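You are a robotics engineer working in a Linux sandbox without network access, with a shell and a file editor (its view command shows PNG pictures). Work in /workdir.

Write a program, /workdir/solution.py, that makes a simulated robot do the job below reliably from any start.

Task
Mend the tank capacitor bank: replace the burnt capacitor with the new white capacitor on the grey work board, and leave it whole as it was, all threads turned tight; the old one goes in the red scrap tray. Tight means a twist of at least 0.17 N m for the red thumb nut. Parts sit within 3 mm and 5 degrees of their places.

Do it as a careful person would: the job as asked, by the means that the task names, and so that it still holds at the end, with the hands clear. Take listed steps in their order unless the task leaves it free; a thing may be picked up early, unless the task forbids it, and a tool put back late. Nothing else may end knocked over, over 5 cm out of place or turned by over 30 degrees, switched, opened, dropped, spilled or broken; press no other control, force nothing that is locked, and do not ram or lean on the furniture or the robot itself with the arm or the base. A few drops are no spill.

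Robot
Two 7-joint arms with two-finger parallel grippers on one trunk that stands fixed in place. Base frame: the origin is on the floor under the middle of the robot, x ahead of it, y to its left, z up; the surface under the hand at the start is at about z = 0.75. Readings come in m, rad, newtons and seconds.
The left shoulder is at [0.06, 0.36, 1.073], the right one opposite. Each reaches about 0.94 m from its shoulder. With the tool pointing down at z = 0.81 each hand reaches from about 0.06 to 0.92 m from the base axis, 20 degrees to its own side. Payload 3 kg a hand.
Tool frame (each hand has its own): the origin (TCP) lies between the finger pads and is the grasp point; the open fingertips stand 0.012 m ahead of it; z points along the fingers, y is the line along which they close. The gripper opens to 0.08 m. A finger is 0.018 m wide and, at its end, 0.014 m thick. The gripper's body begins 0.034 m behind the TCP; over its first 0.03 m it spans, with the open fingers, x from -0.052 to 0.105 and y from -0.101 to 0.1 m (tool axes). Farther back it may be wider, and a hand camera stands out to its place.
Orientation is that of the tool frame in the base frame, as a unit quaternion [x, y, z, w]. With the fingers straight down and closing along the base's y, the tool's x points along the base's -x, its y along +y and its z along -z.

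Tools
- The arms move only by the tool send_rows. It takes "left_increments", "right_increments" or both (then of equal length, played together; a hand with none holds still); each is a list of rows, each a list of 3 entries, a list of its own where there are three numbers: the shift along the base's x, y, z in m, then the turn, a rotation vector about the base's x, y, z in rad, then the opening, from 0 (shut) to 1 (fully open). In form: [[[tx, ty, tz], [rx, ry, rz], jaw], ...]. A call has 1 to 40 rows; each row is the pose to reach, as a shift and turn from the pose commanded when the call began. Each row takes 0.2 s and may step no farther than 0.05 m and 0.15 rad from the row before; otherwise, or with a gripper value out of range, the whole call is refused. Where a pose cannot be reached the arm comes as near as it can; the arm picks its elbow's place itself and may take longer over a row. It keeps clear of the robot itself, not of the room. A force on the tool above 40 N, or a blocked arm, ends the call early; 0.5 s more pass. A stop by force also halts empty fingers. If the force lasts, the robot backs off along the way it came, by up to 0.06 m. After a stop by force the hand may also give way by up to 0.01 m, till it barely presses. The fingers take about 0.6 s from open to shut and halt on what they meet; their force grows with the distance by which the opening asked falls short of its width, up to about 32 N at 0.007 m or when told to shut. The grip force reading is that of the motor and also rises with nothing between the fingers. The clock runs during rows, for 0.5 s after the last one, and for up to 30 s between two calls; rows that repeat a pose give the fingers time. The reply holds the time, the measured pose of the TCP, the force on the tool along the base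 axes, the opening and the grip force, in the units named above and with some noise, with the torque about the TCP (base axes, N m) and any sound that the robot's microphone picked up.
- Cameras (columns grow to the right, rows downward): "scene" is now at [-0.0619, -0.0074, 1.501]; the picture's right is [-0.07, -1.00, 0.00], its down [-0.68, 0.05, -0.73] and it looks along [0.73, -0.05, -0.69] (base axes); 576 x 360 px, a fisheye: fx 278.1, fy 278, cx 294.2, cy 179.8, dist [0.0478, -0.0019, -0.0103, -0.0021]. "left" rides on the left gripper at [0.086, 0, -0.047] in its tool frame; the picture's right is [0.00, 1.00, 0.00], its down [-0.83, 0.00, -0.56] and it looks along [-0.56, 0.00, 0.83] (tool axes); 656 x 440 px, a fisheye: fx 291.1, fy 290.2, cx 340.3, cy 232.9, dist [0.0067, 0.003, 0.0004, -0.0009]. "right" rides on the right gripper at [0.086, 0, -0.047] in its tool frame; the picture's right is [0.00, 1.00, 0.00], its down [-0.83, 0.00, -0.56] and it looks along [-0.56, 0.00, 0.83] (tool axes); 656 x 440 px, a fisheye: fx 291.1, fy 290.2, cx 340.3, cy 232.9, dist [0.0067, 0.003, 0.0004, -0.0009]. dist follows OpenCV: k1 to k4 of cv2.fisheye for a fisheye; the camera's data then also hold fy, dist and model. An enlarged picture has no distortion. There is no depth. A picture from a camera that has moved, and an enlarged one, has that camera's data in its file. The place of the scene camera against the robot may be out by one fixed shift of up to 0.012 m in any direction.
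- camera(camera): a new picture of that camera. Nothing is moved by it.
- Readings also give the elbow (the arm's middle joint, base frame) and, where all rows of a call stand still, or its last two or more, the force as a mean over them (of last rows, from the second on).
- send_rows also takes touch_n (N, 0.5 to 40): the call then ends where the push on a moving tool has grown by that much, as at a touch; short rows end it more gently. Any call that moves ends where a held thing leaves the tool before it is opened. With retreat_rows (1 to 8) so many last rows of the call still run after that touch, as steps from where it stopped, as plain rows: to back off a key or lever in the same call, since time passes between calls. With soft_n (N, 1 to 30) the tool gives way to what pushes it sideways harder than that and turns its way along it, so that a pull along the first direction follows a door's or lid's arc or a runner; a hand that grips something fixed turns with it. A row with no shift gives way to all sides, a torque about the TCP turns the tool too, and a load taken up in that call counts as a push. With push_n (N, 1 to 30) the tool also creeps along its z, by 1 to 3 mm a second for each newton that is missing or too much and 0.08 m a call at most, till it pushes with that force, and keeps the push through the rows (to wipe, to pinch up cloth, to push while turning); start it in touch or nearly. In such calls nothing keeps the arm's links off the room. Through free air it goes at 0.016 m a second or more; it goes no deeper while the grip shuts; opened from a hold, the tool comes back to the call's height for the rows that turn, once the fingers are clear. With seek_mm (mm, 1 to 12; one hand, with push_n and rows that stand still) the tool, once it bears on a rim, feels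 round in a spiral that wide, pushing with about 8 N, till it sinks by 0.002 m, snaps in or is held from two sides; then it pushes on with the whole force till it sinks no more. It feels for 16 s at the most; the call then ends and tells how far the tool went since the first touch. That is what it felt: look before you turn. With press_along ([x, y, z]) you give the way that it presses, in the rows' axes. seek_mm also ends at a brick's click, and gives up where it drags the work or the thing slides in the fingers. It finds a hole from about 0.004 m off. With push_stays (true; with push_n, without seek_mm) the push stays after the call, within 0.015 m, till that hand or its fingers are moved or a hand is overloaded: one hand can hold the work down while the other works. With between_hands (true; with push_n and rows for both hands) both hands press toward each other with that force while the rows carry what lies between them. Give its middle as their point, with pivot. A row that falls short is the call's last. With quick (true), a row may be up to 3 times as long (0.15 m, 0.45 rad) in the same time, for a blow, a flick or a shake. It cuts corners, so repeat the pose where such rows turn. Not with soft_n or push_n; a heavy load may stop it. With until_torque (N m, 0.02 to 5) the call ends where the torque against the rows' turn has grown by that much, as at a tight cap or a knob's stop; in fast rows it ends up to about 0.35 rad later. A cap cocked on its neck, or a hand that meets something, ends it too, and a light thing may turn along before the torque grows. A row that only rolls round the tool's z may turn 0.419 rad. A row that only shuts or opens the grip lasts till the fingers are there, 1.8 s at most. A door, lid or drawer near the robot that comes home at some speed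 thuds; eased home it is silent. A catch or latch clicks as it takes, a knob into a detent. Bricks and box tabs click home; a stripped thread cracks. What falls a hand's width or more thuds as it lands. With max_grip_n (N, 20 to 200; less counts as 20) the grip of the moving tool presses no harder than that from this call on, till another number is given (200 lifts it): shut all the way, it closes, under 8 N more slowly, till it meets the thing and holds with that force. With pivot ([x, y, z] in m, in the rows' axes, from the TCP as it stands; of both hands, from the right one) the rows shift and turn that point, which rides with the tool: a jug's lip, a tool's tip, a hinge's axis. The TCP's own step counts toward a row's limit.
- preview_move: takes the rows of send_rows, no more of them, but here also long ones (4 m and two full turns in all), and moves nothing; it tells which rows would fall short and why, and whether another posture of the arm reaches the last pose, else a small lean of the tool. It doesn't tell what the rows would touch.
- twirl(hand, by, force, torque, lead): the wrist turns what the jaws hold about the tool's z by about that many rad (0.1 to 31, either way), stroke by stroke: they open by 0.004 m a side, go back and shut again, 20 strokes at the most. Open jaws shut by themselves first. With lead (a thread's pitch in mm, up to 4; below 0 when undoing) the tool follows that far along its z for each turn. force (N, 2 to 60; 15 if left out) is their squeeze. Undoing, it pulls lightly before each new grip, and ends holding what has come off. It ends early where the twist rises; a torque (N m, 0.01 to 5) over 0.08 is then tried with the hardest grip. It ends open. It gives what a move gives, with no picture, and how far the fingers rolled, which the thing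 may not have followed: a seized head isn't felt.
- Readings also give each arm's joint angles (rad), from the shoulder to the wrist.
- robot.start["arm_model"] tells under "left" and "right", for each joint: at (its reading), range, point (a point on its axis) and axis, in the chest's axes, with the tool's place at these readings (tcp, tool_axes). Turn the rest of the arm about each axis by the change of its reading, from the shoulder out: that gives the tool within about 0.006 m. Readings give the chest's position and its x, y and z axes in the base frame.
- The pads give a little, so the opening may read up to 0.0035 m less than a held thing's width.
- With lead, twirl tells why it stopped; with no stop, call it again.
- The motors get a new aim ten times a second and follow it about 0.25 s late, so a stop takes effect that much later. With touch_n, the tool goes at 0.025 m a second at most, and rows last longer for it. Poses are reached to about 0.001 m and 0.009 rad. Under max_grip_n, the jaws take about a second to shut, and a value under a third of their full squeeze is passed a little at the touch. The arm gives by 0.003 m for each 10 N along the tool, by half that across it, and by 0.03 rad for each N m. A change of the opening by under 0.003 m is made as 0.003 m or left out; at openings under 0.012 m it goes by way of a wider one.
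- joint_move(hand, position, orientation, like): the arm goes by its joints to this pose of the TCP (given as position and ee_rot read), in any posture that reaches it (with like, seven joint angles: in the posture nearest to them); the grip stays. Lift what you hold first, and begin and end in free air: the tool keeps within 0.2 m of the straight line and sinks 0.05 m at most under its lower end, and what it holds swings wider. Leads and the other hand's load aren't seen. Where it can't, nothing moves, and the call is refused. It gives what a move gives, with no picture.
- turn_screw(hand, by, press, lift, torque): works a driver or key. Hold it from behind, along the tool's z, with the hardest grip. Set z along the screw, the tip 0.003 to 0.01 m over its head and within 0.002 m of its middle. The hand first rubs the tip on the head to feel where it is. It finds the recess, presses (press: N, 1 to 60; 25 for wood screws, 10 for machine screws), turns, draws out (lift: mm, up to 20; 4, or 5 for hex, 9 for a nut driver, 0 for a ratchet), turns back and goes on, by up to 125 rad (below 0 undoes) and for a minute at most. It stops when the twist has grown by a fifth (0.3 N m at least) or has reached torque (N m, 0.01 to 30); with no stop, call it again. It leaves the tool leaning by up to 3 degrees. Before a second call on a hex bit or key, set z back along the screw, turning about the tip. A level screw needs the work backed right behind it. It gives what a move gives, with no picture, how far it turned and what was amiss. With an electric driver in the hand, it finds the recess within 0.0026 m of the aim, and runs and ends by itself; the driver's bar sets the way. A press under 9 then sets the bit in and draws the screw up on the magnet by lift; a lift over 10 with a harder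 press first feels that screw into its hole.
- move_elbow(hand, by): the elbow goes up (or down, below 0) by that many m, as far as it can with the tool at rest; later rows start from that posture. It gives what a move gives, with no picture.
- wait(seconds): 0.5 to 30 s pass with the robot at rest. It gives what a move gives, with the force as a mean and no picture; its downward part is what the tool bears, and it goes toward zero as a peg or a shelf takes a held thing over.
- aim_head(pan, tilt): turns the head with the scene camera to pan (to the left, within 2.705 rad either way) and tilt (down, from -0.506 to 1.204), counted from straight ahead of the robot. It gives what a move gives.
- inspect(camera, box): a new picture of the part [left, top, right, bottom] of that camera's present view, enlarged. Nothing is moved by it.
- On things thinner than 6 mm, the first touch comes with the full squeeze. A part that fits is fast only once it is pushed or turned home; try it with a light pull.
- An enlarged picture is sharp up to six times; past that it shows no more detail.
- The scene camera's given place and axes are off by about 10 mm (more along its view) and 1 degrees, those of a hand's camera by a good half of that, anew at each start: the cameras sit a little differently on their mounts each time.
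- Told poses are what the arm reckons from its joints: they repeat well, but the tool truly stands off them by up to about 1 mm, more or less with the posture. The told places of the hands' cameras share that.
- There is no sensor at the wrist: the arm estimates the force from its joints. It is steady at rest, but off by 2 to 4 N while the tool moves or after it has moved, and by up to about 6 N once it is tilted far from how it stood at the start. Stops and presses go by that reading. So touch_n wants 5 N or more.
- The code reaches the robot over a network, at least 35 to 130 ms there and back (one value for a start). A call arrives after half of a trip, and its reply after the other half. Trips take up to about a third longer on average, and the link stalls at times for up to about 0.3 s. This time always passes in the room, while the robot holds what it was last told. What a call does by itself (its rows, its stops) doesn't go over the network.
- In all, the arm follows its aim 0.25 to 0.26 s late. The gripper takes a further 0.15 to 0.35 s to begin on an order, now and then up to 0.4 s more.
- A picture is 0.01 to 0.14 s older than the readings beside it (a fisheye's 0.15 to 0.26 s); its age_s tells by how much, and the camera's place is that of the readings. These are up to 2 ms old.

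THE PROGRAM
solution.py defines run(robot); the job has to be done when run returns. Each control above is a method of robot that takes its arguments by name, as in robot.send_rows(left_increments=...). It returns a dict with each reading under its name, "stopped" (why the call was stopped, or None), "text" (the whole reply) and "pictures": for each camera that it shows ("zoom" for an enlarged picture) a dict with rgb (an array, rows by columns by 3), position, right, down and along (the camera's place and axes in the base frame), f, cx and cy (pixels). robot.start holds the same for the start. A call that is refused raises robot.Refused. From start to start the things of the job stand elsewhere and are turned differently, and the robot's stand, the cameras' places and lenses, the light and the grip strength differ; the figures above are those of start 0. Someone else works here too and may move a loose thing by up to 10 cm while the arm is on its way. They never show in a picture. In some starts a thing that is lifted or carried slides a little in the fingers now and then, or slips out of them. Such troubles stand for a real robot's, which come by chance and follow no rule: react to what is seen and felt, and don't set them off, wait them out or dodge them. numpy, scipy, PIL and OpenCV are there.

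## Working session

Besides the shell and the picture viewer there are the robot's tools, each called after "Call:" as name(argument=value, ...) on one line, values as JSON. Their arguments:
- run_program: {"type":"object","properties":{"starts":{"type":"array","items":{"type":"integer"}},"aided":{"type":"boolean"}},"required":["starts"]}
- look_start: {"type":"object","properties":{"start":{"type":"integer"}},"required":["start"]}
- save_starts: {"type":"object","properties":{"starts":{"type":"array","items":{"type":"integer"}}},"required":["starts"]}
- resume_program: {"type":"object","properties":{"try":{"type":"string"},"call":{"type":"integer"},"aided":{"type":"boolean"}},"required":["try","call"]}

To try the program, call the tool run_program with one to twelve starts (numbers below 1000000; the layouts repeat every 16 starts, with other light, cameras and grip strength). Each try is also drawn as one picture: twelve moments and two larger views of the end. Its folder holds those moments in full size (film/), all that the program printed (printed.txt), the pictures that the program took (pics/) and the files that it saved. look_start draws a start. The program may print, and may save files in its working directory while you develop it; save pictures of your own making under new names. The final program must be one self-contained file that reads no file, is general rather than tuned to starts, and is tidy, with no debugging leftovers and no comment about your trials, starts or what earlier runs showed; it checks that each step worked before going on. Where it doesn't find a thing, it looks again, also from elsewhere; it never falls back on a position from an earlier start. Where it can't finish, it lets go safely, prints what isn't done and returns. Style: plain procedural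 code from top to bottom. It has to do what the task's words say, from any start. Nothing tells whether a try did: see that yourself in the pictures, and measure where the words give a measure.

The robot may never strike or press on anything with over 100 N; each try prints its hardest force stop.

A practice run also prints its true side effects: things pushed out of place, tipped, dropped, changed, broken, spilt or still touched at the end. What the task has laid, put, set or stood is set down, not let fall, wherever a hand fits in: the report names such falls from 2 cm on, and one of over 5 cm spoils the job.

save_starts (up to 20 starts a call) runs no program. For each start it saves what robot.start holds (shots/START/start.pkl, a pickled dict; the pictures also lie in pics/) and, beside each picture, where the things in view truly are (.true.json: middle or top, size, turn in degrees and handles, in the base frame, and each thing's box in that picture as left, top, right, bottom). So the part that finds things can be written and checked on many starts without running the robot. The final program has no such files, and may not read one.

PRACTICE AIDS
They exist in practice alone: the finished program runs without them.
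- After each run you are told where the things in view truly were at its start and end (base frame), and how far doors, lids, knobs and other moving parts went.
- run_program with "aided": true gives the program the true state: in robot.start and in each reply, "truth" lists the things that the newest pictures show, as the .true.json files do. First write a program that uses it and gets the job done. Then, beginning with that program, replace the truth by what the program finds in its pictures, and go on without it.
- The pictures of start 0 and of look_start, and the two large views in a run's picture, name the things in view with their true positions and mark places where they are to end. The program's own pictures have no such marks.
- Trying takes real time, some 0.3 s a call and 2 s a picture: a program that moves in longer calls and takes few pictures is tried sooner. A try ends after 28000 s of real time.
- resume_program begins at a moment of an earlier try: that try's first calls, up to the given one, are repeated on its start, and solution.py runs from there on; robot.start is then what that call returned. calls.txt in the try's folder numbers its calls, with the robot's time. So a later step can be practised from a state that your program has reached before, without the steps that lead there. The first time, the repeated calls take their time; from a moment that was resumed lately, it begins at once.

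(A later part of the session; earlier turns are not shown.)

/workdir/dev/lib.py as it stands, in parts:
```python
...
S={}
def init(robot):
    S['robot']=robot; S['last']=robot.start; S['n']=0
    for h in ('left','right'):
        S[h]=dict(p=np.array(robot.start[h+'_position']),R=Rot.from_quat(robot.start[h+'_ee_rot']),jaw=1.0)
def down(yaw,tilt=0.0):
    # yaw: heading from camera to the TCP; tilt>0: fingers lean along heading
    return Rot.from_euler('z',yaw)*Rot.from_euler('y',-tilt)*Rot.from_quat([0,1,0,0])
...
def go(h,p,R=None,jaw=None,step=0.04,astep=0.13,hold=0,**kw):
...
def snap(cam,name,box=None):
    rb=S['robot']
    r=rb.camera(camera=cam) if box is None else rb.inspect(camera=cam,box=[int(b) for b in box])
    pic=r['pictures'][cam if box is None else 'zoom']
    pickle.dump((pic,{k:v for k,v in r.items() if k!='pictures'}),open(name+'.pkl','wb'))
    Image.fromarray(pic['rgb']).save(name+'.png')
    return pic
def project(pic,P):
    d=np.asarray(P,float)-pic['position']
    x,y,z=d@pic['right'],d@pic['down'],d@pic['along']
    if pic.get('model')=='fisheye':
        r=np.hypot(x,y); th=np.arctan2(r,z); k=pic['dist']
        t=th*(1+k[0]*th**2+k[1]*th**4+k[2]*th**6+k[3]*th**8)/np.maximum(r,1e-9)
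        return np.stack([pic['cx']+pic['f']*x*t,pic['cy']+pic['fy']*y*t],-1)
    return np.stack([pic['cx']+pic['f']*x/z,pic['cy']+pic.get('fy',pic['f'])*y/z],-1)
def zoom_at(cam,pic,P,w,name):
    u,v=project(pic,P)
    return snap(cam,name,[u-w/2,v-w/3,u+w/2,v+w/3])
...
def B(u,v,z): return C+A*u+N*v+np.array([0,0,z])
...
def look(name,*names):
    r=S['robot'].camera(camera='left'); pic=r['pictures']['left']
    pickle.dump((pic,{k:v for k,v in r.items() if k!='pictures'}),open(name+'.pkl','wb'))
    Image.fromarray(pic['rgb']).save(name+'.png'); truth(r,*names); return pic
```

View /workdir/m.png

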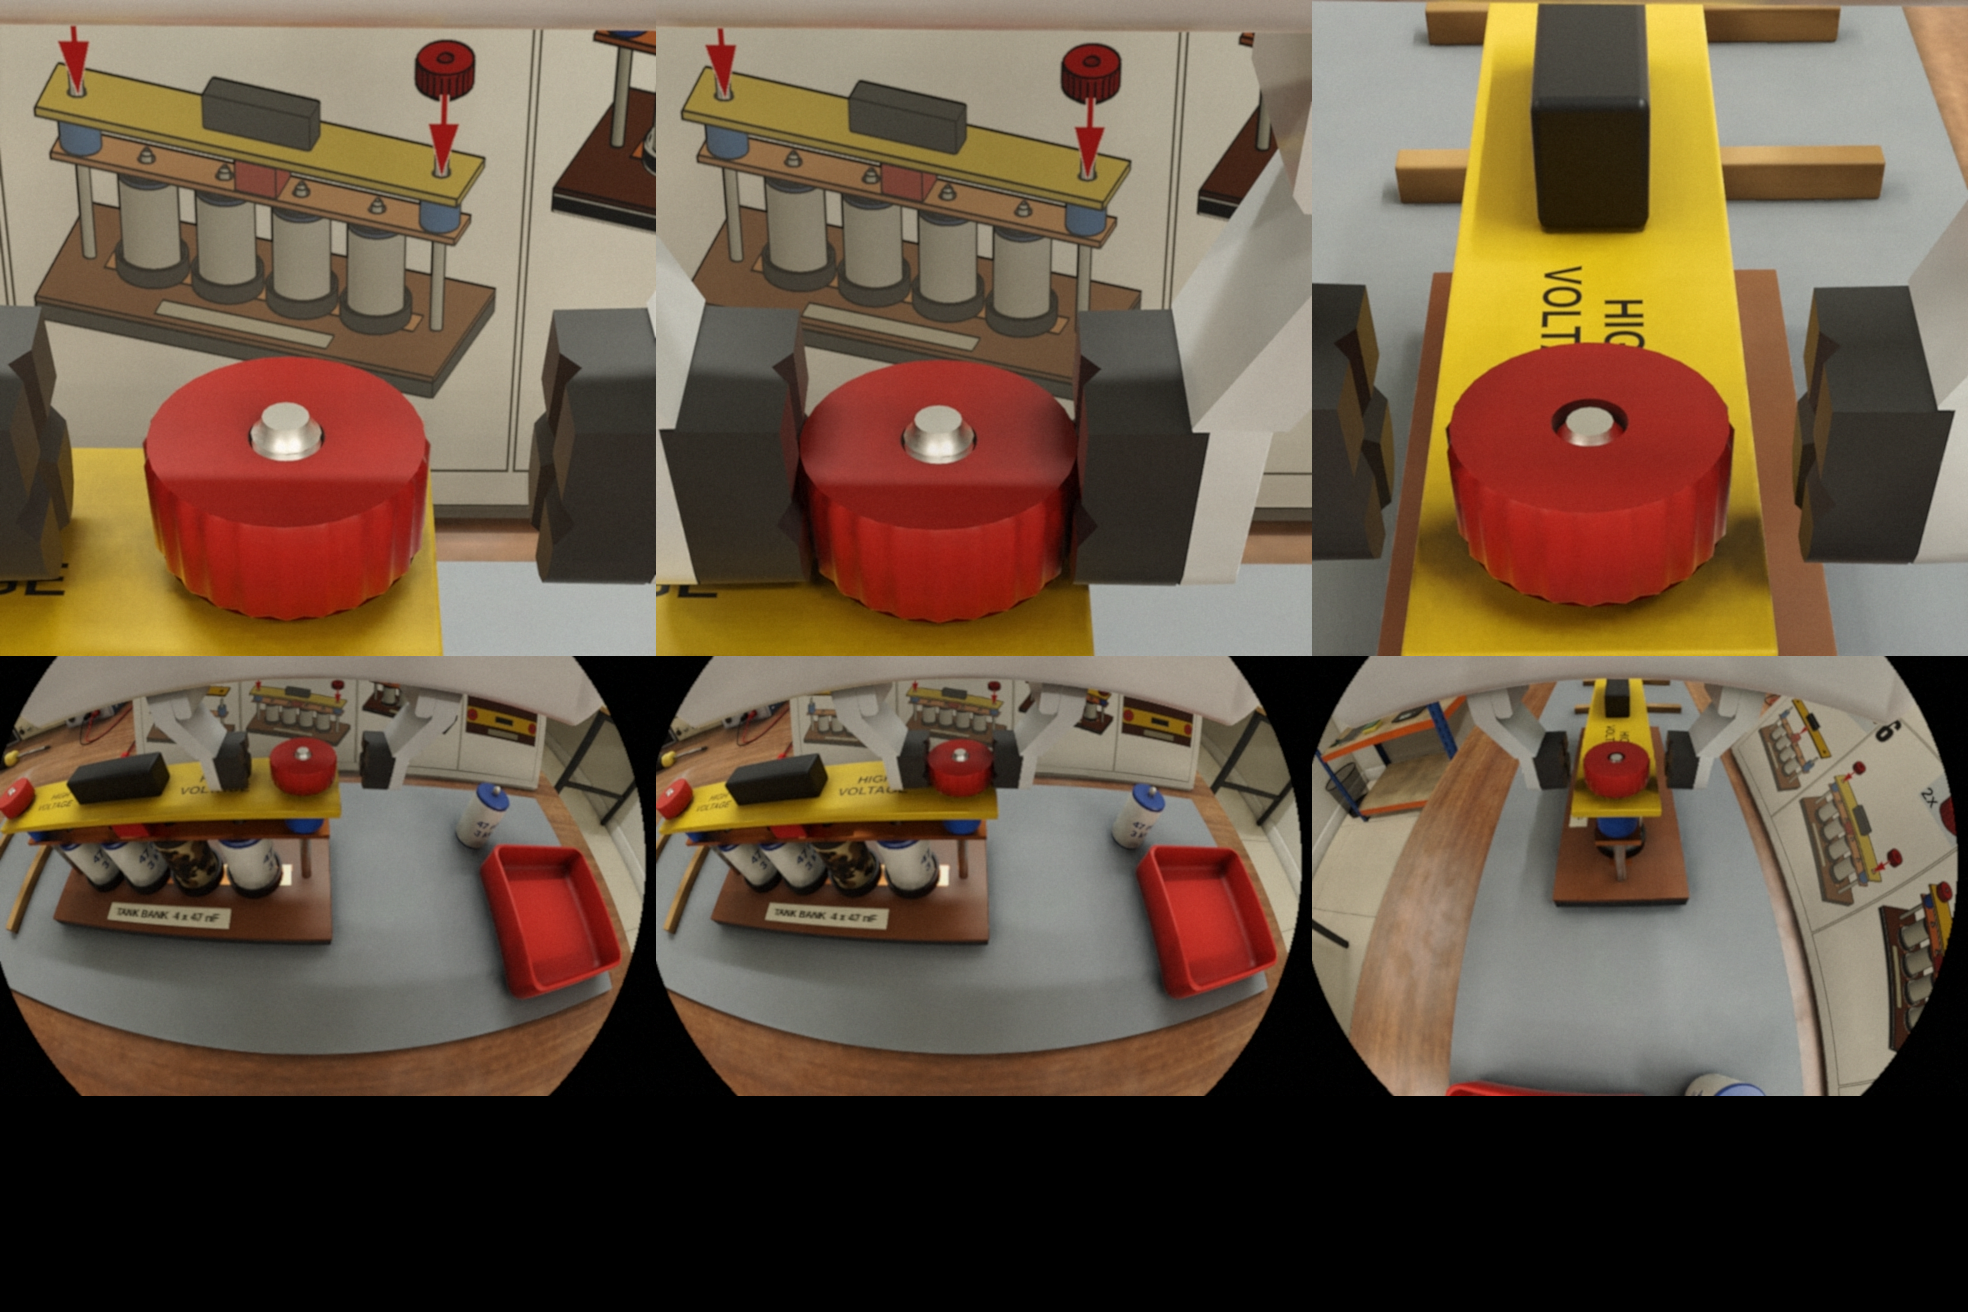

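```bash
cd /workdir; cat >> dev/lib.py <<'E'
def rows(h,R,**kw):
    r=S['robot'].send_rows(**{h+'_increments':R},**kw); S['last']=r; return r
def brief(r,tag=''):
    print(tag,'t',r['t'],r['left_position'],'F',r.get('left_mean force',r['left_wrist_force']),'T',r['left_wrist_torque'],'o',r['left_opening'],r['left_finger_force'],'j',r['left_joint angles'],r['stopped'],[l for l in r['text'].split('\n') if 'sound' in l or 'heard' in l])
def roll(ang,jaw,pre=None,post=None,step=0.41,**kw):
    n=int(np.ceil(abs(ang)/step)); z=[0,0,0]
    Rw=[[z,z,pre]] if pre is not None else []
    Rw+=[[z,[0,0,ang*(i+1)/n],jaw] for i in range(n)]
    if post is not None: Rw+=[[z,[0,0,ang],post]]
    r=rows('left',Rw,**kw); S['left']['R']=Rot.from_rotvec([0,0,ang])*S['left']['R']; S['left']['jaw']=Rw[-1][2]
    brief(r,'roll %.2f'%ang); return r
E
cat > dev/e3.py <<'E'
def run(robot):
    init(robot)
    yaw=-np.pi/4
    u=-0.084 if robot.start['left_position'][0]<0.52 else 0.084
    az=np.arctan2(*(B(u,0,0)[:2]-[0.06,0.36])[::-1])
    go('left',B(u,0,0.92),down(az-1.5),jaw=0.5)
    roll(-2.05,0.5)
    z=0.855
    go('left',B(u,0,z),step=0.02)
    for k in range(6):
        roll(5.4,0.0,pre=0.0)
        r=go('left',B(u,0,z+0.003),hold=2); brief(r,'pull')
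        pic=look(f'b{k}','nut','base'); zoom_at('left',pic,B(u,0,0.85),140,f'b{k}z')
        if r['left_wrist_force'][2]>-2 and k>1: break
        z+=0.00086
        go('left',B(u,0,z))
        roll(-5.4,0.45,pre=0.45)
E
cat dev/lib.py dev/e3.py > solution.py
```

```text
(no output)
```

Call:
run_program(starts=[3,2], aided=true)

```text
start 3: the program ran to its end; ended at 71 s after 39 calls; force stops 0; side effects: none; picture: runs/004_start3/film.png
truly, at the start (base frame, m): white capacitor middle [0.802, 0.095, 0.796], turned -135.0 degrees; white capacitor middle [0.776, 0.069, 0.796], turned -135.0 degrees; white capacitor middle [0.645, -0.123, 0.782], turned 136.0 degrees; white capacitor middle [0.725, 0.019, 0.796], turned -135.0 degrees; copper bus bar middle [0.764, 0.057, 0.824], turned -135.0 degrees; blue spacer sleeve middle [0.704, -0.003, 0.828], turned -135.0 degrees; yellow guard middle [0.764, 0.057, 0.846], turned -135.0 degrees; red thumb nut middle [0.823, 0.116, 0.847], turned -135.0 degrees; red thumb nut middle [0.704, -0.003, 0.847], turned -135.0 degrees; burnt capacitor middle [0.751, 0.044, 0.796], turned -135.0 degrees; red scrap tray top [0.559, -0.099, 0.76], turned -135.0 degrees; red scrap tray middle [0.559, -0.099, 0.77], turned -135.0 degrees; tank bank leaflet middle [0.827, -0.183, 0.883], turned -135.0 degrees; capacitor bank base middle [0.764, 0.057, 0.806], turned -135.0 degrees; grey work board middle [0.764, 0.057, 0.758], turned -135.0 degrees
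truly, at the end (base frame, m): white capacitor middle [0.802, 0.095, 0.796], turned -135.0 degrees; white capacitor middle [0.776, 0.069, 0.796], turned -135.0 degrees; white capacitor middle [0.645, -0.123, 0.782], turned 136.0 degrees; white capacitor middle [0.725, 0.019, 0.796], turned -135.0 degrees; copper bus bar middle [0.764, 0.057, 0.825], turned -135.0 degrees; blue spacer sleeve middle [0.704, -0.002, 0.828], turned -136.0 degrees; yellow guard middle [0.764, 0.057, 0.847], turned -135.0 degrees; red thumb nut middle [0.704, -0.003, 0.852], turned -79.0 degrees; burnt capacitor middle [0.751, 0.044, 0.796], turned -135.0 degrees; red scrap tray top [0.559, -0.099, 0.76], turned -135.0 degrees; capacitor bank base middle [0.764, 0.057, 0.806], turned -135.0 degrees; grey work board middle [0.764, 0.057, 0.758], turned -135.0 degrees; red scrap tray middle [0.559, -0.099, 0.77], turned -135.0 degrees; tank bank leaflet middle [0.827, -0.183, 0.883], turned -135.0 degrees
0.037, 1.351, 0.033, 0.946, 1.841] None []
go left [ 0.7042 -0.0027  0.8606] -> [0.7039, -0.0032, 0.8591] [2.7, -3.1, -3.7] None t 44.8
pull t 44.8 [0.7039, -0.0032, 0.8591] F [2.71, -3.18, -3.6] T [-0.08, 0.0, -0.15] o 0.024 44.7 j [0.541, 0.84, -0.037, 1.354, 0.033, 0.942, 1.84] None []
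      T red thumb nut [0.823, 0.116, 0.847] -135.0 0 [0.841, 0.854]
      T red thumb nut [0.704, -0.003, 0.85] 23.0 0 [0.844, 0.857]
      T capacitor bank base [0.764, 0.057, 0.806] -135.0 0 [0.756, 0.855]
go left [ 0.7042 -0.0027  0.8584] -> [0.7039, -0.0032, 0.8591] [0.5, -0.8, -0.6] None t 46.2
roll -5.40 t 50.2 [0.7039, -0.0026, 0.8585] F [0.1, -1.0, -1.3] T [-0.14, 0.05, 0.07] o 0.036 0.1 j [-0.033, 1.045, 0.817, 1.309, -0.782, 1.112, -3.199] None []
roll 5.40 t 54.1 [0.7041, -0.0028, 0.8599] F [-1.1, -0.7, 0.7] T [-0.16, -0.12, -0.15] o 0.0234 43.8 j [0.548, 0.841, -0.049, 1.351, 0.045, 0.949, 1.831] None []
go left [ 0.7042 -0.0027  0.8614] -> [0.7041, -0.0028, 0.8599] [0.2, -2.2, -6.1] None t 55.3
pull t 55.3 [0.7041, -0.0028, 0.8599] F [0.59, -2.26, -4.94] T [-0.22, -0.18, -0.17] o 0.0234 44.2 j [0.525, 0.84, -0.016, 1.351, 0.017, 0.948, 1.84] None []
      T red thumb nut [0.823, 0.116, 0.847] -135.0 0 [0.841, 0.854]
      T red thumb nut [0.704, -0.003, 0.851] -28.0 0 [0.845, 0.858]
      T capacitor bank base [0.764, 0.057, 0.806] -135.0 0 [0.756, 0.855]
go left [ 0.7042 -0.0027  0.8593] -> [0.7041, -0.0028, 0.8599] [-1.5, -0.7, -1.6] None t 56.7
roll -5.40 t 60.7 [0.704, -0.0038, 0.8597] F [0.1, -1.0, -2.3] T [0.08, -0.02, -0.11] o 0.0366 0.1 j [-0.045, 1.058, 0.843, 1.304, -0.806, 1.127, -3.189] None []
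roll 5.40 t 64.8 [0.7043, -0.0028, 0.8608] F [0.0, -0.7, 0.9] T [-0.08, 0.04, 0.04] o 0.024 43.3 j [0.529, 0.84, -0.021, 1.351, 0.019, 0.949, 1.845] None []
go left [ 0.7042 -0.0027  0.8623] -> [0.7043, -0.0028, 0.8608] [1.4, -1.3, -6.3] None t 66.0
pull t 66.0 [0.7043, -0.0028, 0.8608] F [1.87, -1.58, -5.34] T [-0.1, 0.01, 0.04] o 0.024 44.4 j [0.527, 0.838, -0.019, 1.351, 0.017, 0.949, 1.84] None []
      T red thumb nut [0.823, 0.116, 0.847] -135.0 0 [0.841, 0.854]
      T red thumb nut [0.704, -0.003, 0.852] -79.0 0 [0.846, 0.859]
      T capacitor bank base [0.764, 0.057, 0.806] -135.0 0 [0.756, 0.855]
go left [ 0.7042 -0.0027  0.8602] -> [0.7043, -0.0028, 0.8608] [-0.2, 0.0, -1.6] None t 67.4
roll -5.40 t 71.3 [0.7043, -0.0034, 0.8612] F [0.4, 0.1, -1.8] T [-0.29, 0.09, -0.17] o 0.036 0.1 j [-0.042, 1.052, 0.838, 1.304, -0.803, 1.126, -3.189] None []

start 2: the program ran to its end; ended at 74 s after 39 calls; force stops 0; side effects: none; picture: runs/004_start2/film.png
truly, at the start (base frame, m): white capacitor middle [0.802, 0.095, 0.796], turned -135.0 degrees; white capacitor middle [0.776, 0.069, 0.796], turned -135.0 degrees; white capacitor middle [0.667, -0.073, 0.782], turned 123.0 degrees; white capacitor middle [0.725, 0.019, 0.796], turned -135.0 degrees; copper bus bar middle [0.764, 0.057, 0.824], turned -135.0 degrees; blue spacer sleeve middle [0.704, -0.003, 0.828], turned -135.0 degrees; yellow guard middle [0.764, 0.057, 0.846], turned -135.0 degrees; red thumb nut middle [0.823, 0.116, 0.847], turned -135.0 degrees; red thumb nut middle [0.704, -0.003, 0.847], turned -135.0 degrees; burnt capacitor middle [0.751, 0.044, 0.796], turned -135.0 degrees; red scrap tray top [0.559, -0.099, 0.76], turned -135.0 degrees; red scrap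 tray middle [0.559, -0.099, 0.77], turned -135.0 degrees; tank bank leaflet middle [0.827, -0.183, 0.883], turned -135.0 degrees
truly, at the end (base frame, m): white capacitor middle [0.803, 0.095, 0.796], turned -135.0 degrees; white capacitor middle [0.777, 0.069, 0.796], turned -135.0 degrees; white capacitor middle [0.667, -0.073, 0.782], turned 123.0 degrees; white capacitor middle [0.726, 0.019, 0.796], turned -135.0 degrees; copper bus bar middle [0.764, 0.057, 0.825], turned -135.0 degrees; blue spacer sleeve middle [0.705, -0.003, 0.827], turned -135.0 degrees; yellow guard middle [0.764, 0.056, 0.847], turned -135.0 degrees; red thumb nut middle [0.824, 0.116, 0.852], turned -77.0 degrees; red thumb nut middle [0.705, -0.002, 0.847], turned -134.0 degrees; burnt capacitor middle [0.751, 0.044, 0.796], turned -135.0 degrees; red scrap tray top [0.559, -0.099, 0.76], turned -135.0 degrees; capacitor bank base middle [0.764, 0.057, 0.806], turned -135.0 degrees; grey work board middle [0.764, 0.057, 0.758], turned -135.0 degrees; supply lead plug middle [0.98, 0.032, 0.753], turned -135.0 degrees; tank bank leaflet middle [0.827, -0.183, 0.883], turned -135.0 degrees; black supply lead middle [1.103, -0.01, 0.752]
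 [0.12, -0.1, -0.08] o 0.024 41.0 j [0.4, 1.206, -0.218, 0.7, 0.211, 1.258, 1.796] None []
go left [0.823  0.1161 0.8606] -> [0.8227, 0.1156, 0.8596] [-4.6, 1.2, -3.0] None t 45.7
pull t 45.7 [0.8227, 0.1156, 0.8596] F [-4.01, 1.22, -2.13] T [0.1, -0.08, -0.06] o 0.024 40.6 j [0.398, 1.204, -0.218, 0.7, 0.211, 1.258, 1.792] None []
      T red thumb nut [0.824, 0.116, 0.851] 23.0 0 [0.844, 0.857]
      T red thumb nut [0.705, -0.003, 0.847] -134.0 0 [0.84, 0.854]
      T capacitor bank base [0.764, 0.057, 0.806] -135.0 0 [0.756, 0.856]
go left [0.823  0.1161 0.8584] -> [0.8226, 0.1158, 0.8595] [-2.4, 0.5, -0.6] None t 47.2
roll -5.40 t 51.2 [0.8233, 0.1161, 0.8597] F [-2.4, -0.1, -0.6] T [0.08, -0.16, -0.01] o 0.0359 0.1 j [0.131, 1.229, 0.449, 0.705, -0.44, 1.272, -3.438] None []
roll 5.40 t 55.5 [0.8227, 0.1157, 0.8598] F [-0.6, 0.9, 2.7] T [0.1, -0.05, 0.03] o 0.024 40.9 j [0.4, 1.197, -0.218, 0.712, 0.211, 1.25, 1.789] None []
go left [0.823  0.1161 0.8614] -> [0.8227, 0.1157, 0.8598] [0.0, -0.4, -4.1] None t 56.8
pull t 56.8 [0.8227, 0.1157, 0.8598] F [0.51, -0.25, -3.16] T [0.09, -0.07, 0.03] o 0.024 41.2 j [0.4, 1.197, -0.218, 0.714, 0.211, 1.25, 1.791] None []
      T red thumb nut [0.824, 0.116, 0.852] -27.0 0 [0.845, 0.858]
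      T red thumb nut [0.705, -0.003, 0.847] -134.0 0 [0.84, 0.853]
      T capacitor bank base [0.764, 0.057, 0.806] -135.0 0 [0.756, 0.855]
go left [0.823  0.1161 0.8593] -> [0.8227, 0.1157, 0.8598] [-1.2, 0.1, 0.5] None t 58.2
roll -5.40 t 62.3 [0.8233, 0.1169, 0.8597] F [-1.6, 0.7, 0.4] T [0.06, -0.33, -0.19] o 0.0359 0.0 j [0.124, 1.22, 0.452, 0.724, -0.443, 1.26, -3.437] None []
roll 5.40 t 66.4 [0.8231, 0.1156, 0.8602] F [-2.6, 1.8, -0.3] T [-0.15, -0.19, -0.11] o 0.0235 40.7 j [0.398, 1.199, -0.215, 0.709, 0.209, 1.253, 1.791] None []
go left [0.823  0.1161 0.8623] -> [0.823, 0.1157, 0.8602] [-2.2, 1.7, -7.5] None t 67.6
pull t 67.6 [0.823, 0.1157, 0.8602] F [-1.32, 1.44, -6.19] T [-0.17, -0.21, -0.07] o 0.0235 41.1 j [0.398, 1.197, -0.215, 0.71, 0.208, 1.253, 1.791] None []
      T red thumb nut [0.824, 0.116, 0.853] -77.0 0 [0.846, 0.859]
      T red thumb nut [0.705, -0.002, 0.847] -134.0 0 [0.84, 0.853]
      T capacitor bank base [0.764, 0.057, 0.806] -135.0 0 [0.756, 0.855]
go left [0.823  0.1161 0.8602] -> [0.823, 0.1156, 0.8602] [-2.6, 2.1, -0.8] None t 69.8
roll -5.40 t 73.8 [0.8229, 0.116, 0.8623] F [1.0, -1.1, 0.4] T [0.21, 0.17, 0.09] o 0.0365 0.0 j [0.127, 1.223, 0.452, 0.71, -0.44, 1.274, -3.431] None []
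```

```bash
cd /workdir; for d in runs/004* runs/005*; do cat $d/printed.txt | cut -c1-250; ls -l --time-style=full-iso $d | awk '{print $7,$9}' | grep -E 'b[0-9].pkl|solution'; done
```

```text
go left [0.823  0.1161 0.92  ] -> [0.823, 0.1163, 0.9201] [-1.5, -1.0, -0.6] None t 3.5
roll -2.05 t 5.1 [0.8232, 0.116, 0.9196] F [-1.4, 1.1, 1.0] T [-0.09, -0.24, 0.02] o 0.04 0.1 j [0.141, 1.175, 0.461, 0.648, -0.429, 1.382, -3.449] None []
go left [0.823  0.1161 0.855 ] -> [0.8227, 0.1157, 0.8562] [-2.1, 2.0, 2.2] None t 6.5
roll 5.40 t 10.6 [0.8223, 0.1153, 0.8564] F [-8.9, 1.2, 3.0] T [0.13, -0.44, 0.03] o 0.024 41.0 j [0.401, 1.197, -0.215, 0.723, 0.209, 1.239, 1.792] None []
go left [0.823  0.1161 0.858 ] -> [0.8225, 0.1152, 0.8565] [-7.0, -0.1, -1.6] None t 11.8
pull t 11.8 [0.8225, 0.1152, 0.8565] F [-7.16, 0.0, -1.68] T [0.12, -0.54, 0.04] o 0.024 40.7 j [0.401, 1.197, -0.215, 0.723, 0.209, 1.237, 1.794] None []
      T red thumb nut [0.823, 0.116, 0.848] 174.0 0 [0.842, 0.855]
      T red thumb nut [0.705, -0.003, 0.847] -135.0 0 [0.841, 0.854]
      T capacitor bank base [0.764, 0.057, 0.806] -135.0 0 [0.756, 0.856]
go left [0.823  0.1161 0.8559] -> [0.8223, 0.1154, 0.8564] [-6.5, 0.8, 0.3] None t 13.3
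roll -5.40 t 18.1 [0.8229, 0.1161, 0.8564] F [-0.4, 0.2, 1.0] T [0.08, -0.1, 0.01] o 0.0359 0.0 j [0.126, 1.232, 0.456, 0.712, -0.447, 1.265, -3.433] None []
roll 5.40 t 22.1 [0.8225, 0.1155, 0.8569] F [-5.5, 3.6, 3.1] T [0.03, -0.1, -0.08] o 0.024 40.9 j [0.4, 1.199, -0.215, 0.719, 0.209, 1.241, 1.796] None []
go left [0.823  0.1161 0.8589] -> [0.8226, 0.1155, 0.8569] [-2.2, 2.2, -3.3] None t 23.3
pull t 23.3 [0.8226, 0.1155, 0.8569] F [-2.31, 2.25, -2.9] T [0.08, -0.17, -0.1] o 0.024 40.9 j [0.401, 1.19, -0.215, 0.737, 0.209, 1.23, 1.794] None []
      T red thumb nut [0.823, 0.116, 0.849] 125.0 0 [0.843, 0.856]
      T red thumb nut [0.705, -0.003, 0.847] -134.0 0 [0.84, 0.854]
      T capacitor bank base [0.764, 0.057, 0.806] -135.0 0 [0.756, 0.856]
go left [0.823  0.1161 0.8567] -> [0.8226, 0.1155, 0.8569] [-4.5, 1.3, 0.4] None t 24.7
roll -5.40 t 29.6 [0.8232, 0.1168, 0.8572] F [-1.6, -0.6, 0.2] T [0.18, -0.32, -0.15] o 0.0359 0.0 j [0.131, 1.234, 0.45, 0.702, -0.445, 1.274, -3.437] None []
roll 5.40 t 33.6 [0.8227, 0.1157, 0.8582] F [-6.5, 3.0, 0.9] T [0.13, 0.0, -0.16] o 0.0235 40.7 j [0.398, 1.203, -0.215, 0.707, 0.208, 1.251, 1.799] None []
go left [0.823  0.1161 0.8597] -> [0.8226, 0.1158, 0.8582] [-2.5, 1.3, -5.8] None t 34.8
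pull t 34.8 [0.8226, 0.1158, 0.8582] F [-1.95, 1.31, -5.01] T [0.08, -0.09, -0.12] o 0.0235 41.2 j [0.4, 1.196, -0.215, 0.721, 0.208, 1.244, 1.792] None []
      T red thumb nut [0.823, 0.116, 0.85] 74.0 0 [0.843, 0.856]
      T red thumb nut [0.705, -0.003, 0.847] -134.0 0 [0.84, 0.853]
      T capacitor bank base [0.764, 0.057, 0.806] -135.0 0 [0.756, 0.855]
go left [0.823  0.1161 0.8576] -> [0.8226, 0.1157, 0.8582] [-3.2, 1.2, -1.2] None t 36.3
roll -5.40 t 40.5 [0.823, 0.1157, 0.8575] F [-2.6, 1.0, 1.3] T [-0.03, -0.21, -0.08] o 0.0365 0.1 j [0.129, 1.229, 0.45, 0.712, -0.447, 1.265, -3.435] None []
roll 5.40 t 44.5 [0.8226, 0.1157, 0.8596] F [-6.7, 2.6, 2.2] T [0.12, -0.1, -0.08] o 0.024 41.0 j [0.4, 1.206, -0.218, 0.7, 0.211, 1.258, 1.796] None []
go left [0.823  0.1161 0.8606] -> [0.8227, 0.1156, 0.8596] [-4.6, 1.2, -3.0] None t 45.7
pull t 45.7 [0.8227, 0.1156, 0.8596] F [-4.01, 1.22, -2.13] T [0.1, -0.08, -0.06] o 0.024 40.6 j [0.398, 1.204, -0.218, 0.7, 0.211, 1.258, 1.792] None []
      T red thumb nut [0.824, 0.116, 0.851] 23.0 0 [0.844, 0.857]
      T red thumb nut [0.705, -0.003, 0.847] -134.0 0 [0.84, 0.854]
      T capacitor bank base [0.764, 0.057, 0.806] -135.0 0 [0.756, 0.856]
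go left [0.823  0.1161 0.8584] -> [0.8226, 0.1158, 0.8595] [-2.4, 0.5, -0.6] None t 47.2
roll -5.40 t 51.2 [0.8233, 0.1161, 0.8597] F [-2.4, -0.1, -0.6] T [0.08, -0.16, -0.01] o 0.0359 0.1 j [0.131, 1.229, 0.449, 0.705, -0.44, 1.272, -3.438] None []
roll 5.40 t 55.5 [0.8227, 0.1157, 0.8598] F [-0.6, 0.9, 2.7] T [0.1, -0.05, 0.03] o 0.024 40.9 j [0.4, 1.197, -0.218, 0.712, 0.211, 1.25, 1.789] None []
go left [0.823  0.1161 0.8614] -> [0.8227, 0.1157, 0.8598] [0.0, -0.4, -4.1] None t 56.8
pull t 56.8 [0.8227, 0.1157, 0.8598] F [0.51, -0.25, -3.16] T [0.09, -0.07, 0.03] o 0.024 41.2 j [0.4, 1.197, -0.218, 0.714, 0.211, 1.25, 1.791] None []
      T red thumb nut [0.824, 0.116, 0.852] -27.0 0 [0.845, 0.858]
      T red thumb nut [0.705, -0.003, 0.847] -134.0 0 [0.84, 0.853]
      T capacitor bank base [0.764, 0.057, 0.806] -135.0 0 [0.756, 0.855]
go left [0.823  0.1161 0.8593] -> [0.8227, 0.1157, 0.8598] [-1.2, 0.1, 0.5] None t 58.2
roll -5.40 t 62.3 [0.8233, 0.1169, 0.8597] F [-1.6, 0.7, 0.4] T [0.06, -0.33, -0.19] o 0.0359 0.0 j [0.124, 1.22, 0.452, 0.724, -0.443, 1.26, -3.437] None []
roll 5.40 t 66.4 [0.8231, 0.1156, 0.8602] F [-2.6, 1.8, -0.3] T [-0.15, -0.19, -0.11] o 0.0235 40.7 j [0.398, 1.199, -0.215, 0.709, 0.209, 1.253, 1.791] None []
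go left [0.823  0.1161 0.8623] -> [0.823, 0.1157, 0.8602] [-2.2, 1.7, -7.5] None t 67.6
pull t 67.6 [0.823, 0.1157, 0.8602] F [-1.32, 1.44, -6.19] T [-0.17, -0.21, -0.07] o 0.0235 41.1 j [0.398, 1.197, -0.215, 0.71, 0.208, 1.253, 1.791] None []
      T red thumb nut [0.824, 0.116, 0.853] -77.0 0 [0.846, 0.859]
      T red thumb nut [0.705, -0.002, 0.847] -134.0 0 [0.84, 0.853]
      T capacitor bank base [0.764, 0.057, 0.806] -135.0 0 [0.756, 0.855]
go left [0.823  0.1161 0.8602] -> [0.823, 0.1156, 0.8602] [-2.6, 2.1, -0.8] None t 69.8
roll -5.40 t 73.8 [0.8229, 0.116, 0.8623] F [1.0, -1.1, 0.4] T [0.21, 0.17, 0.09] o 0.0365 0.0 j [0.127, 1.223, 0.452, 0.71, -0.44, 1.274, -3.431] None []
02:16:19.530090979 b0.pkl
02:17:23.651219852 b1.pkl
02:18:42.759743774 b2.pkl
02:19:53.475233594 b3.pkl
02:20:56.652215042 b4.pkl
02:21:58.388303479 b5.pkl
02:15:19.904227141 solution.py
go left [ 0.7042 -0.0027  0.92  ] -> [0.704, -0.0032, 0.9196] [-0.4, -0.6, -0.7] None t 4.3
roll -2.05 t 6.0 [0.7041, -0.0025, 0.9198] F [0.0, -0.9, -0.9] T [-0.1, -0.09, 0.06] o 0.0399 0.0 j [-0.005, 0.923, 0.773, 1.302, -0.644, 1.169, -3.252] None []
go left [ 0.7042 -0.0027  0.855 ] -> [0.7038, -0.0027, 0.8551] [-1.0, -0.8, -1.1] None t 7.4
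roll 5.40 t 11.3 [0.7045, -0.0022, 0.8561] F [-1.5, 0.2, 2.5] T [-0.16, -0.18, 0.03] o 0.0237 43.9 j [0.604, 0.852, -0.126, 1.344, 0.117, 0.953, 1.794] None []
go left [ 0.7042 -0.0027  0.858 ] -> [0.7045, -0.0022, 0.8561] [0.1, 1.3, -3.9] None t 12.8
pull t 12.8 [0.7045, -0.0022, 0.8561] F [1.75, 0.36, -3.65] T [-0.13, -0.18, 0.02] o 0.0237 43.7 j [0.541, 0.85, -0.04, 1.342, 0.037, 0.953, 1.831] None []
      T red thumb nut [0.823, 0.116, 0.847] -135.0 0 [0.841, 0.854]
      T red thumb nut [0.704, -0.003, 0.848] 175.0 0 [0.841, 0.854]
      T capacitor bank base [0.764, 0.057, 0.806] -135.0 0 [0.756, 0.855]
go left [ 0.7042 -0.0027  0.8559] -> [0.7045, -0.0022, 0.8561] [-1.7, 0.9, -0.8] None t 14.3
roll -5.40 t 18.3 [0.7049, -0.0027, 0.8564] F [-0.4, -0.7, -1.2] T [-0.14, 0.0, 0.18] o 0.0357 0.0 j [-0.03, 1.052, 0.817, 1.3, -0.785, 1.115, -3.203] None []
roll 5.40 t 22.3 [0.7043, -0.003, 0.8571] F [-1.5, -1.0, 1.7] T [0.12, 0.08, -0.15] o 0.0234 43.7 j [0.541, 0.846, -0.038, 1.347, 0.033, 0.948, 1.841] None []
go left [ 0.7042 -0.0027  0.8589] -> [0.7043, -0.0029, 0.8571] [0.7, -2.3, -6.4] None t 23.4
pull t 23.4 [0.7043, -0.0029, 0.8571] F [1.08, -2.48, -5.25] T [0.05, 0.03, -0.13] o 0.0234 44.1 j [0.541, 0.845, -0.037, 1.349, 0.031, 0.946, 1.838] None []
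      T red thumb nut [0.823, 0.116, 0.847] -135.0 0 [0.841, 0.854]
      T red thumb nut [0.704, -0.003, 0.849] 123.0 0 [0.842, 0.855]
      T capacitor bank base [0.764, 0.057, 0.806] -135.0 0 [0.756, 0.855]
go left [ 0.7042 -0.0027  0.8567] -> [0.7043, -0.003, 0.8571] [-1.2, -1.3, -1.8] None t 25.0
roll -5.40 t 28.9 [0.7043, -0.0022, 0.8565] F [0.4, -0.9, -2.0] T [-0.09, 0.07, 0.11] o 0.0366 0.1 j [-0.035, 1.049, 0.817, 1.311, -0.789, 1.108, -3.194] None []
roll 5.40 t 32.9 [0.7043, -0.0025, 0.8584] F [-2.4, -1.2, 2.2] T [-0.11, -0.25, 0.08] o 0.024 44.0 j [0.552, 0.843, -0.052, 1.351, 0.049, 0.946, 1.834] None []
go left [ 0.7042 -0.0027  0.8597] -> [0.7044, -0.0025, 0.8584] [-1.9, 1.1, -3.7] None t 34.1
pull t 34.1 [0.7044, -0.0025, 0.8584] F [-1.82, 0.75, -3.44] T [-0.12, -0.27, 0.11] o 0.024 44.2 j [0.55, 0.843, -0.051, 1.351, 0.045, 0.946, 1.831] None []
      T red thumb nut [0.823, 0.116, 0.847] -135.0 0 [0.841, 0.854]
      T red thumb nut [0.704, -0.003, 0.85] 73.0 0 [0.843, 0.856]
      T capacitor bank base [0.764, 0.057, 0.806] -135.0 0 [0.756, 0.855]
go left [ 0.7042 -0.0027  0.8576] -> [0.7044, -0.0025, 0.8584] [-1.6, -0.4, -0.6] None t 35.6
roll -5.40 t 39.7 [0.7046, -0.002, 0.8578] F [-0.6, 0.2, -2.1] T [-0.2, 0.11, -0.18] o 0.036 0.0 j [-0.04, 1.054, 0.829, 1.304, -0.798, 1.119, -3.194] None []
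roll 5.40 t 43.6 [0.7041, -0.0034, 0.8591] F [0.2, 0.5, 1.6] T [-0.06, 0.04, -0.19] o 0.024 43.8 j [0.541, 0.841, -0.037, 1.351, 0.033, 0.946, 1.841] None []
go left [ 0.7042 -0.0027  0.8606] -> [0.7039, -0.0032, 0.8591] [2.7, -3.1, -3.7] None t 44.8
pull t 44.8 [0.7039, -0.0032, 0.8591] F [2.71, -3.18, -3.6] T [-0.08, 0.0, -0.15] o 0.024 44.7 j [0.541, 0.84, -0.037, 1.354, 0.033, 0.942, 1.84] None []
      T red thumb nut [0.823, 0.116, 0.847] -135.0 0 [0.841, 0.854]
      T red thumb nut [0.704, -0.003, 0.85] 23.0 0 [0.844, 0.857]
      T capacitor bank base [0.764, 0.057, 0.806] -135.0 0 [0.756, 0.855]
go left [ 0.7042 -0.0027  0.8584] -> [0.7039, -0.0032, 0.8591] [0.5, -0.8, -0.6] None t 46.2
roll -5.40 t 50.2 [0.7039, -0.0026, 0.8585] F [0.1, -1.0, -1.3] T [-0.14, 0.05, 0.07] o 0.036 0.1 j [-0.033, 1.045, 0.817, 1.309, -0.782, 1.112, -3.199] None []
roll 5.40 t 54.1 [0.7041, -0.0028, 0.8599] F [-1.1, -0.7, 0.7] T [-0.16, -0.12, -0.15] o 0.0234 43.8 j [0.548, 0.841, -0.049, 1.351, 0.045, 0.949, 1.831] None []
go left [ 0.7042 -0.0027  0.8614] -> [0.7041, -0.0028, 0.8599] [0.2, -2.2, -6.1] None t 55.3
pull t 55.3 [0.7041, -0.0028, 0.8599] F [0.59, -2.26, -4.94] T [-0.22, -0.18, -0.17] o 0.0234 44.2 j [0.525, 0.84, -0.016, 1.351, 0.017, 0.948, 1.84] None []
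      T red thumb nut [0.823, 0.116, 0.847] -135.0 0 [0.841, 0.854]
      T red thumb nut [0.704, -0.003, 0.851] -28.0 0 [0.845, 0.858]
      T capacitor bank base [0.764, 0.057, 0.806] -135.0 0 [0.756, 0.855]
go left [ 0.7042 -0.0027  0.8593] -> [0.7041, -0.0028, 0.8599] [-1.5, -0.7, -1.6] None t 56.7
roll -5.40 t 60.7 [0.704, -0.0038, 0.8597] F [0.1, -1.0, -2.3] T [0.08, -0.02, -0.11] o 0.0366 0.1 j [-0.045, 1.058, 0.843, 1.304, -0.806, 1.127, -3.189] None []
roll 5.40 t 64.8 [0.7043, -0.0028, 0.8608] F [0.0, -0.7, 0.9] T [-0.08, 0.04, 0.04] o 0.024 43.3 j [0.529, 0.84, -0.021, 1.351, 0.019, 0.949, 1.845] None []
go left [ 0.7042 -0.0027  0.8623] -> [0.7043, -0.0028, 0.8608] [1.4, -1.3, -6.3] None t 66.0
pull t 66.0 [0.7043, -0.0028, 0.8608] F [1.87, -1.58, -5.34] T [-0.1, 0.01, 0.04] o 0.024 44.4 j [0.527, 0.838, -0.019, 1.351, 0.017, 0.949, 1.84] None []
      T red thumb nut [0.823, 0.116, 0.847] -135.0 0 [0.841, 0.854]
      T red thumb nut [0.704, -0.003, 0.852] -79.0 0 [0.846, 0.859]
      T capacitor bank base [0.764, 0.057, 0.806] -135.0 0 [0.756, 0.855]
go left [ 0.7042 -0.0027  0.8602] -> [0.7043, -0.0028, 0.8608] [-0.2, 0.0, -1.6] None t 67.4
roll -5.40 t 71.3 [0.7043, -0.0034, 0.8612] F [0.4, 0.1, -1.8] T [-0.29, 0.09, -0.17] o 0.036 0.1 j [-0.042, 1.052, 0.838, 1.304, -0.803, 1.126, -3.189] None []
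02:16:17.474584934 b0.pkl
02:17:31.102928502 b1.pkl
02:18:34.193145147 b2.pkl
02:19:41.534593541 b3.pkl
02:20:41.256162100 b4.pkl
02:21:39.626396359 b5.pkl
02:15:20.526774866 solution.pycat: 'runs/005*/printed.txt': No such file or directory
ls: cannot access 'runs/005*': No such file or directory
```

```bash
cd /workdir; cat > dev/e4.py <<'E'
def zsave(name,P,w):
    r=S['last']; p=np.array(r['left_position']); R=Rot.from_quat(r['left_ee_rot']).as_matrix()
    pic=dict(robot_pic); pic['position']=p+R@[0.086,0,-0.047]; pic['right']=R@[0,1,0]; pic['down']=R@[-0.8269,0,-0.5624]; pic['along']=R@[-0.5624,0,0.8269]
    u,v=project(pic,P); b=np.array([u-w/2,v-w/2,u+w/2,v+w/2])
    try: snap('left',name,b)
    except S['robot'].Refused as e: print('refused',name,b,e)
def run(robot):
    global robot_pic
    init(robot); robot_pic=robot.start['pictures']['left']
    import io,contextlib
    yaw=-np.pi/4
    with contextlib.redirect_stdout(io.StringIO()):
        go('right',[0.42,-0.36,1.1],step=0.05)
        go('left',B(-0.06,-0.03,1.0),down(yaw),step=0.05)
        snap('left','v0'); zsave('v0n',B(-0.084,0,0.853),110); zsave('v0f',B(0.084,0,0.853),110)
        go('left',B(0.07,0,0.90),down(yaw))
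        snap('left','v1'); zsave('v1n',B(-0.084,0,0.853),110); zsave('v1f',B(0.084,0,0.853),110)
        go('left',B(-0.084,0,0.90),down(yaw))
        snap('left','v2'); zsave('v2n',B(-0.084,0,0.853),110); zsave('v2f',B(0.084,0,0.853),110)
        for k,a in ((3,1.57),(4,-3.14),(5,-1.57)):
            roll(a,1.0)
            snap('left',f'v{k}'); zsave(f'v{k}n',B(-0.084,0,0.853),110); zsave(f'v{k}f',B(0.084,0,0.853),110)
        go('left',B(-0.084,0,0.872),jaw=0.16,hold=3)
        snap('left','v6'); zsave('v6n',B(-0.084,0,0.853),110); zsave('v6f',B(0.084,0,0.853),110)
    r=go('left',B(-0.084,0,0.860),step=0.002,touch_n=6); brief(r,'touch')
    snap('left','v7'); zsave('v7n',B(-0.084,0,0.853),110)
E
cat dev/lib.py dev/e4.py > solution.py
```

```text
(no output)
```

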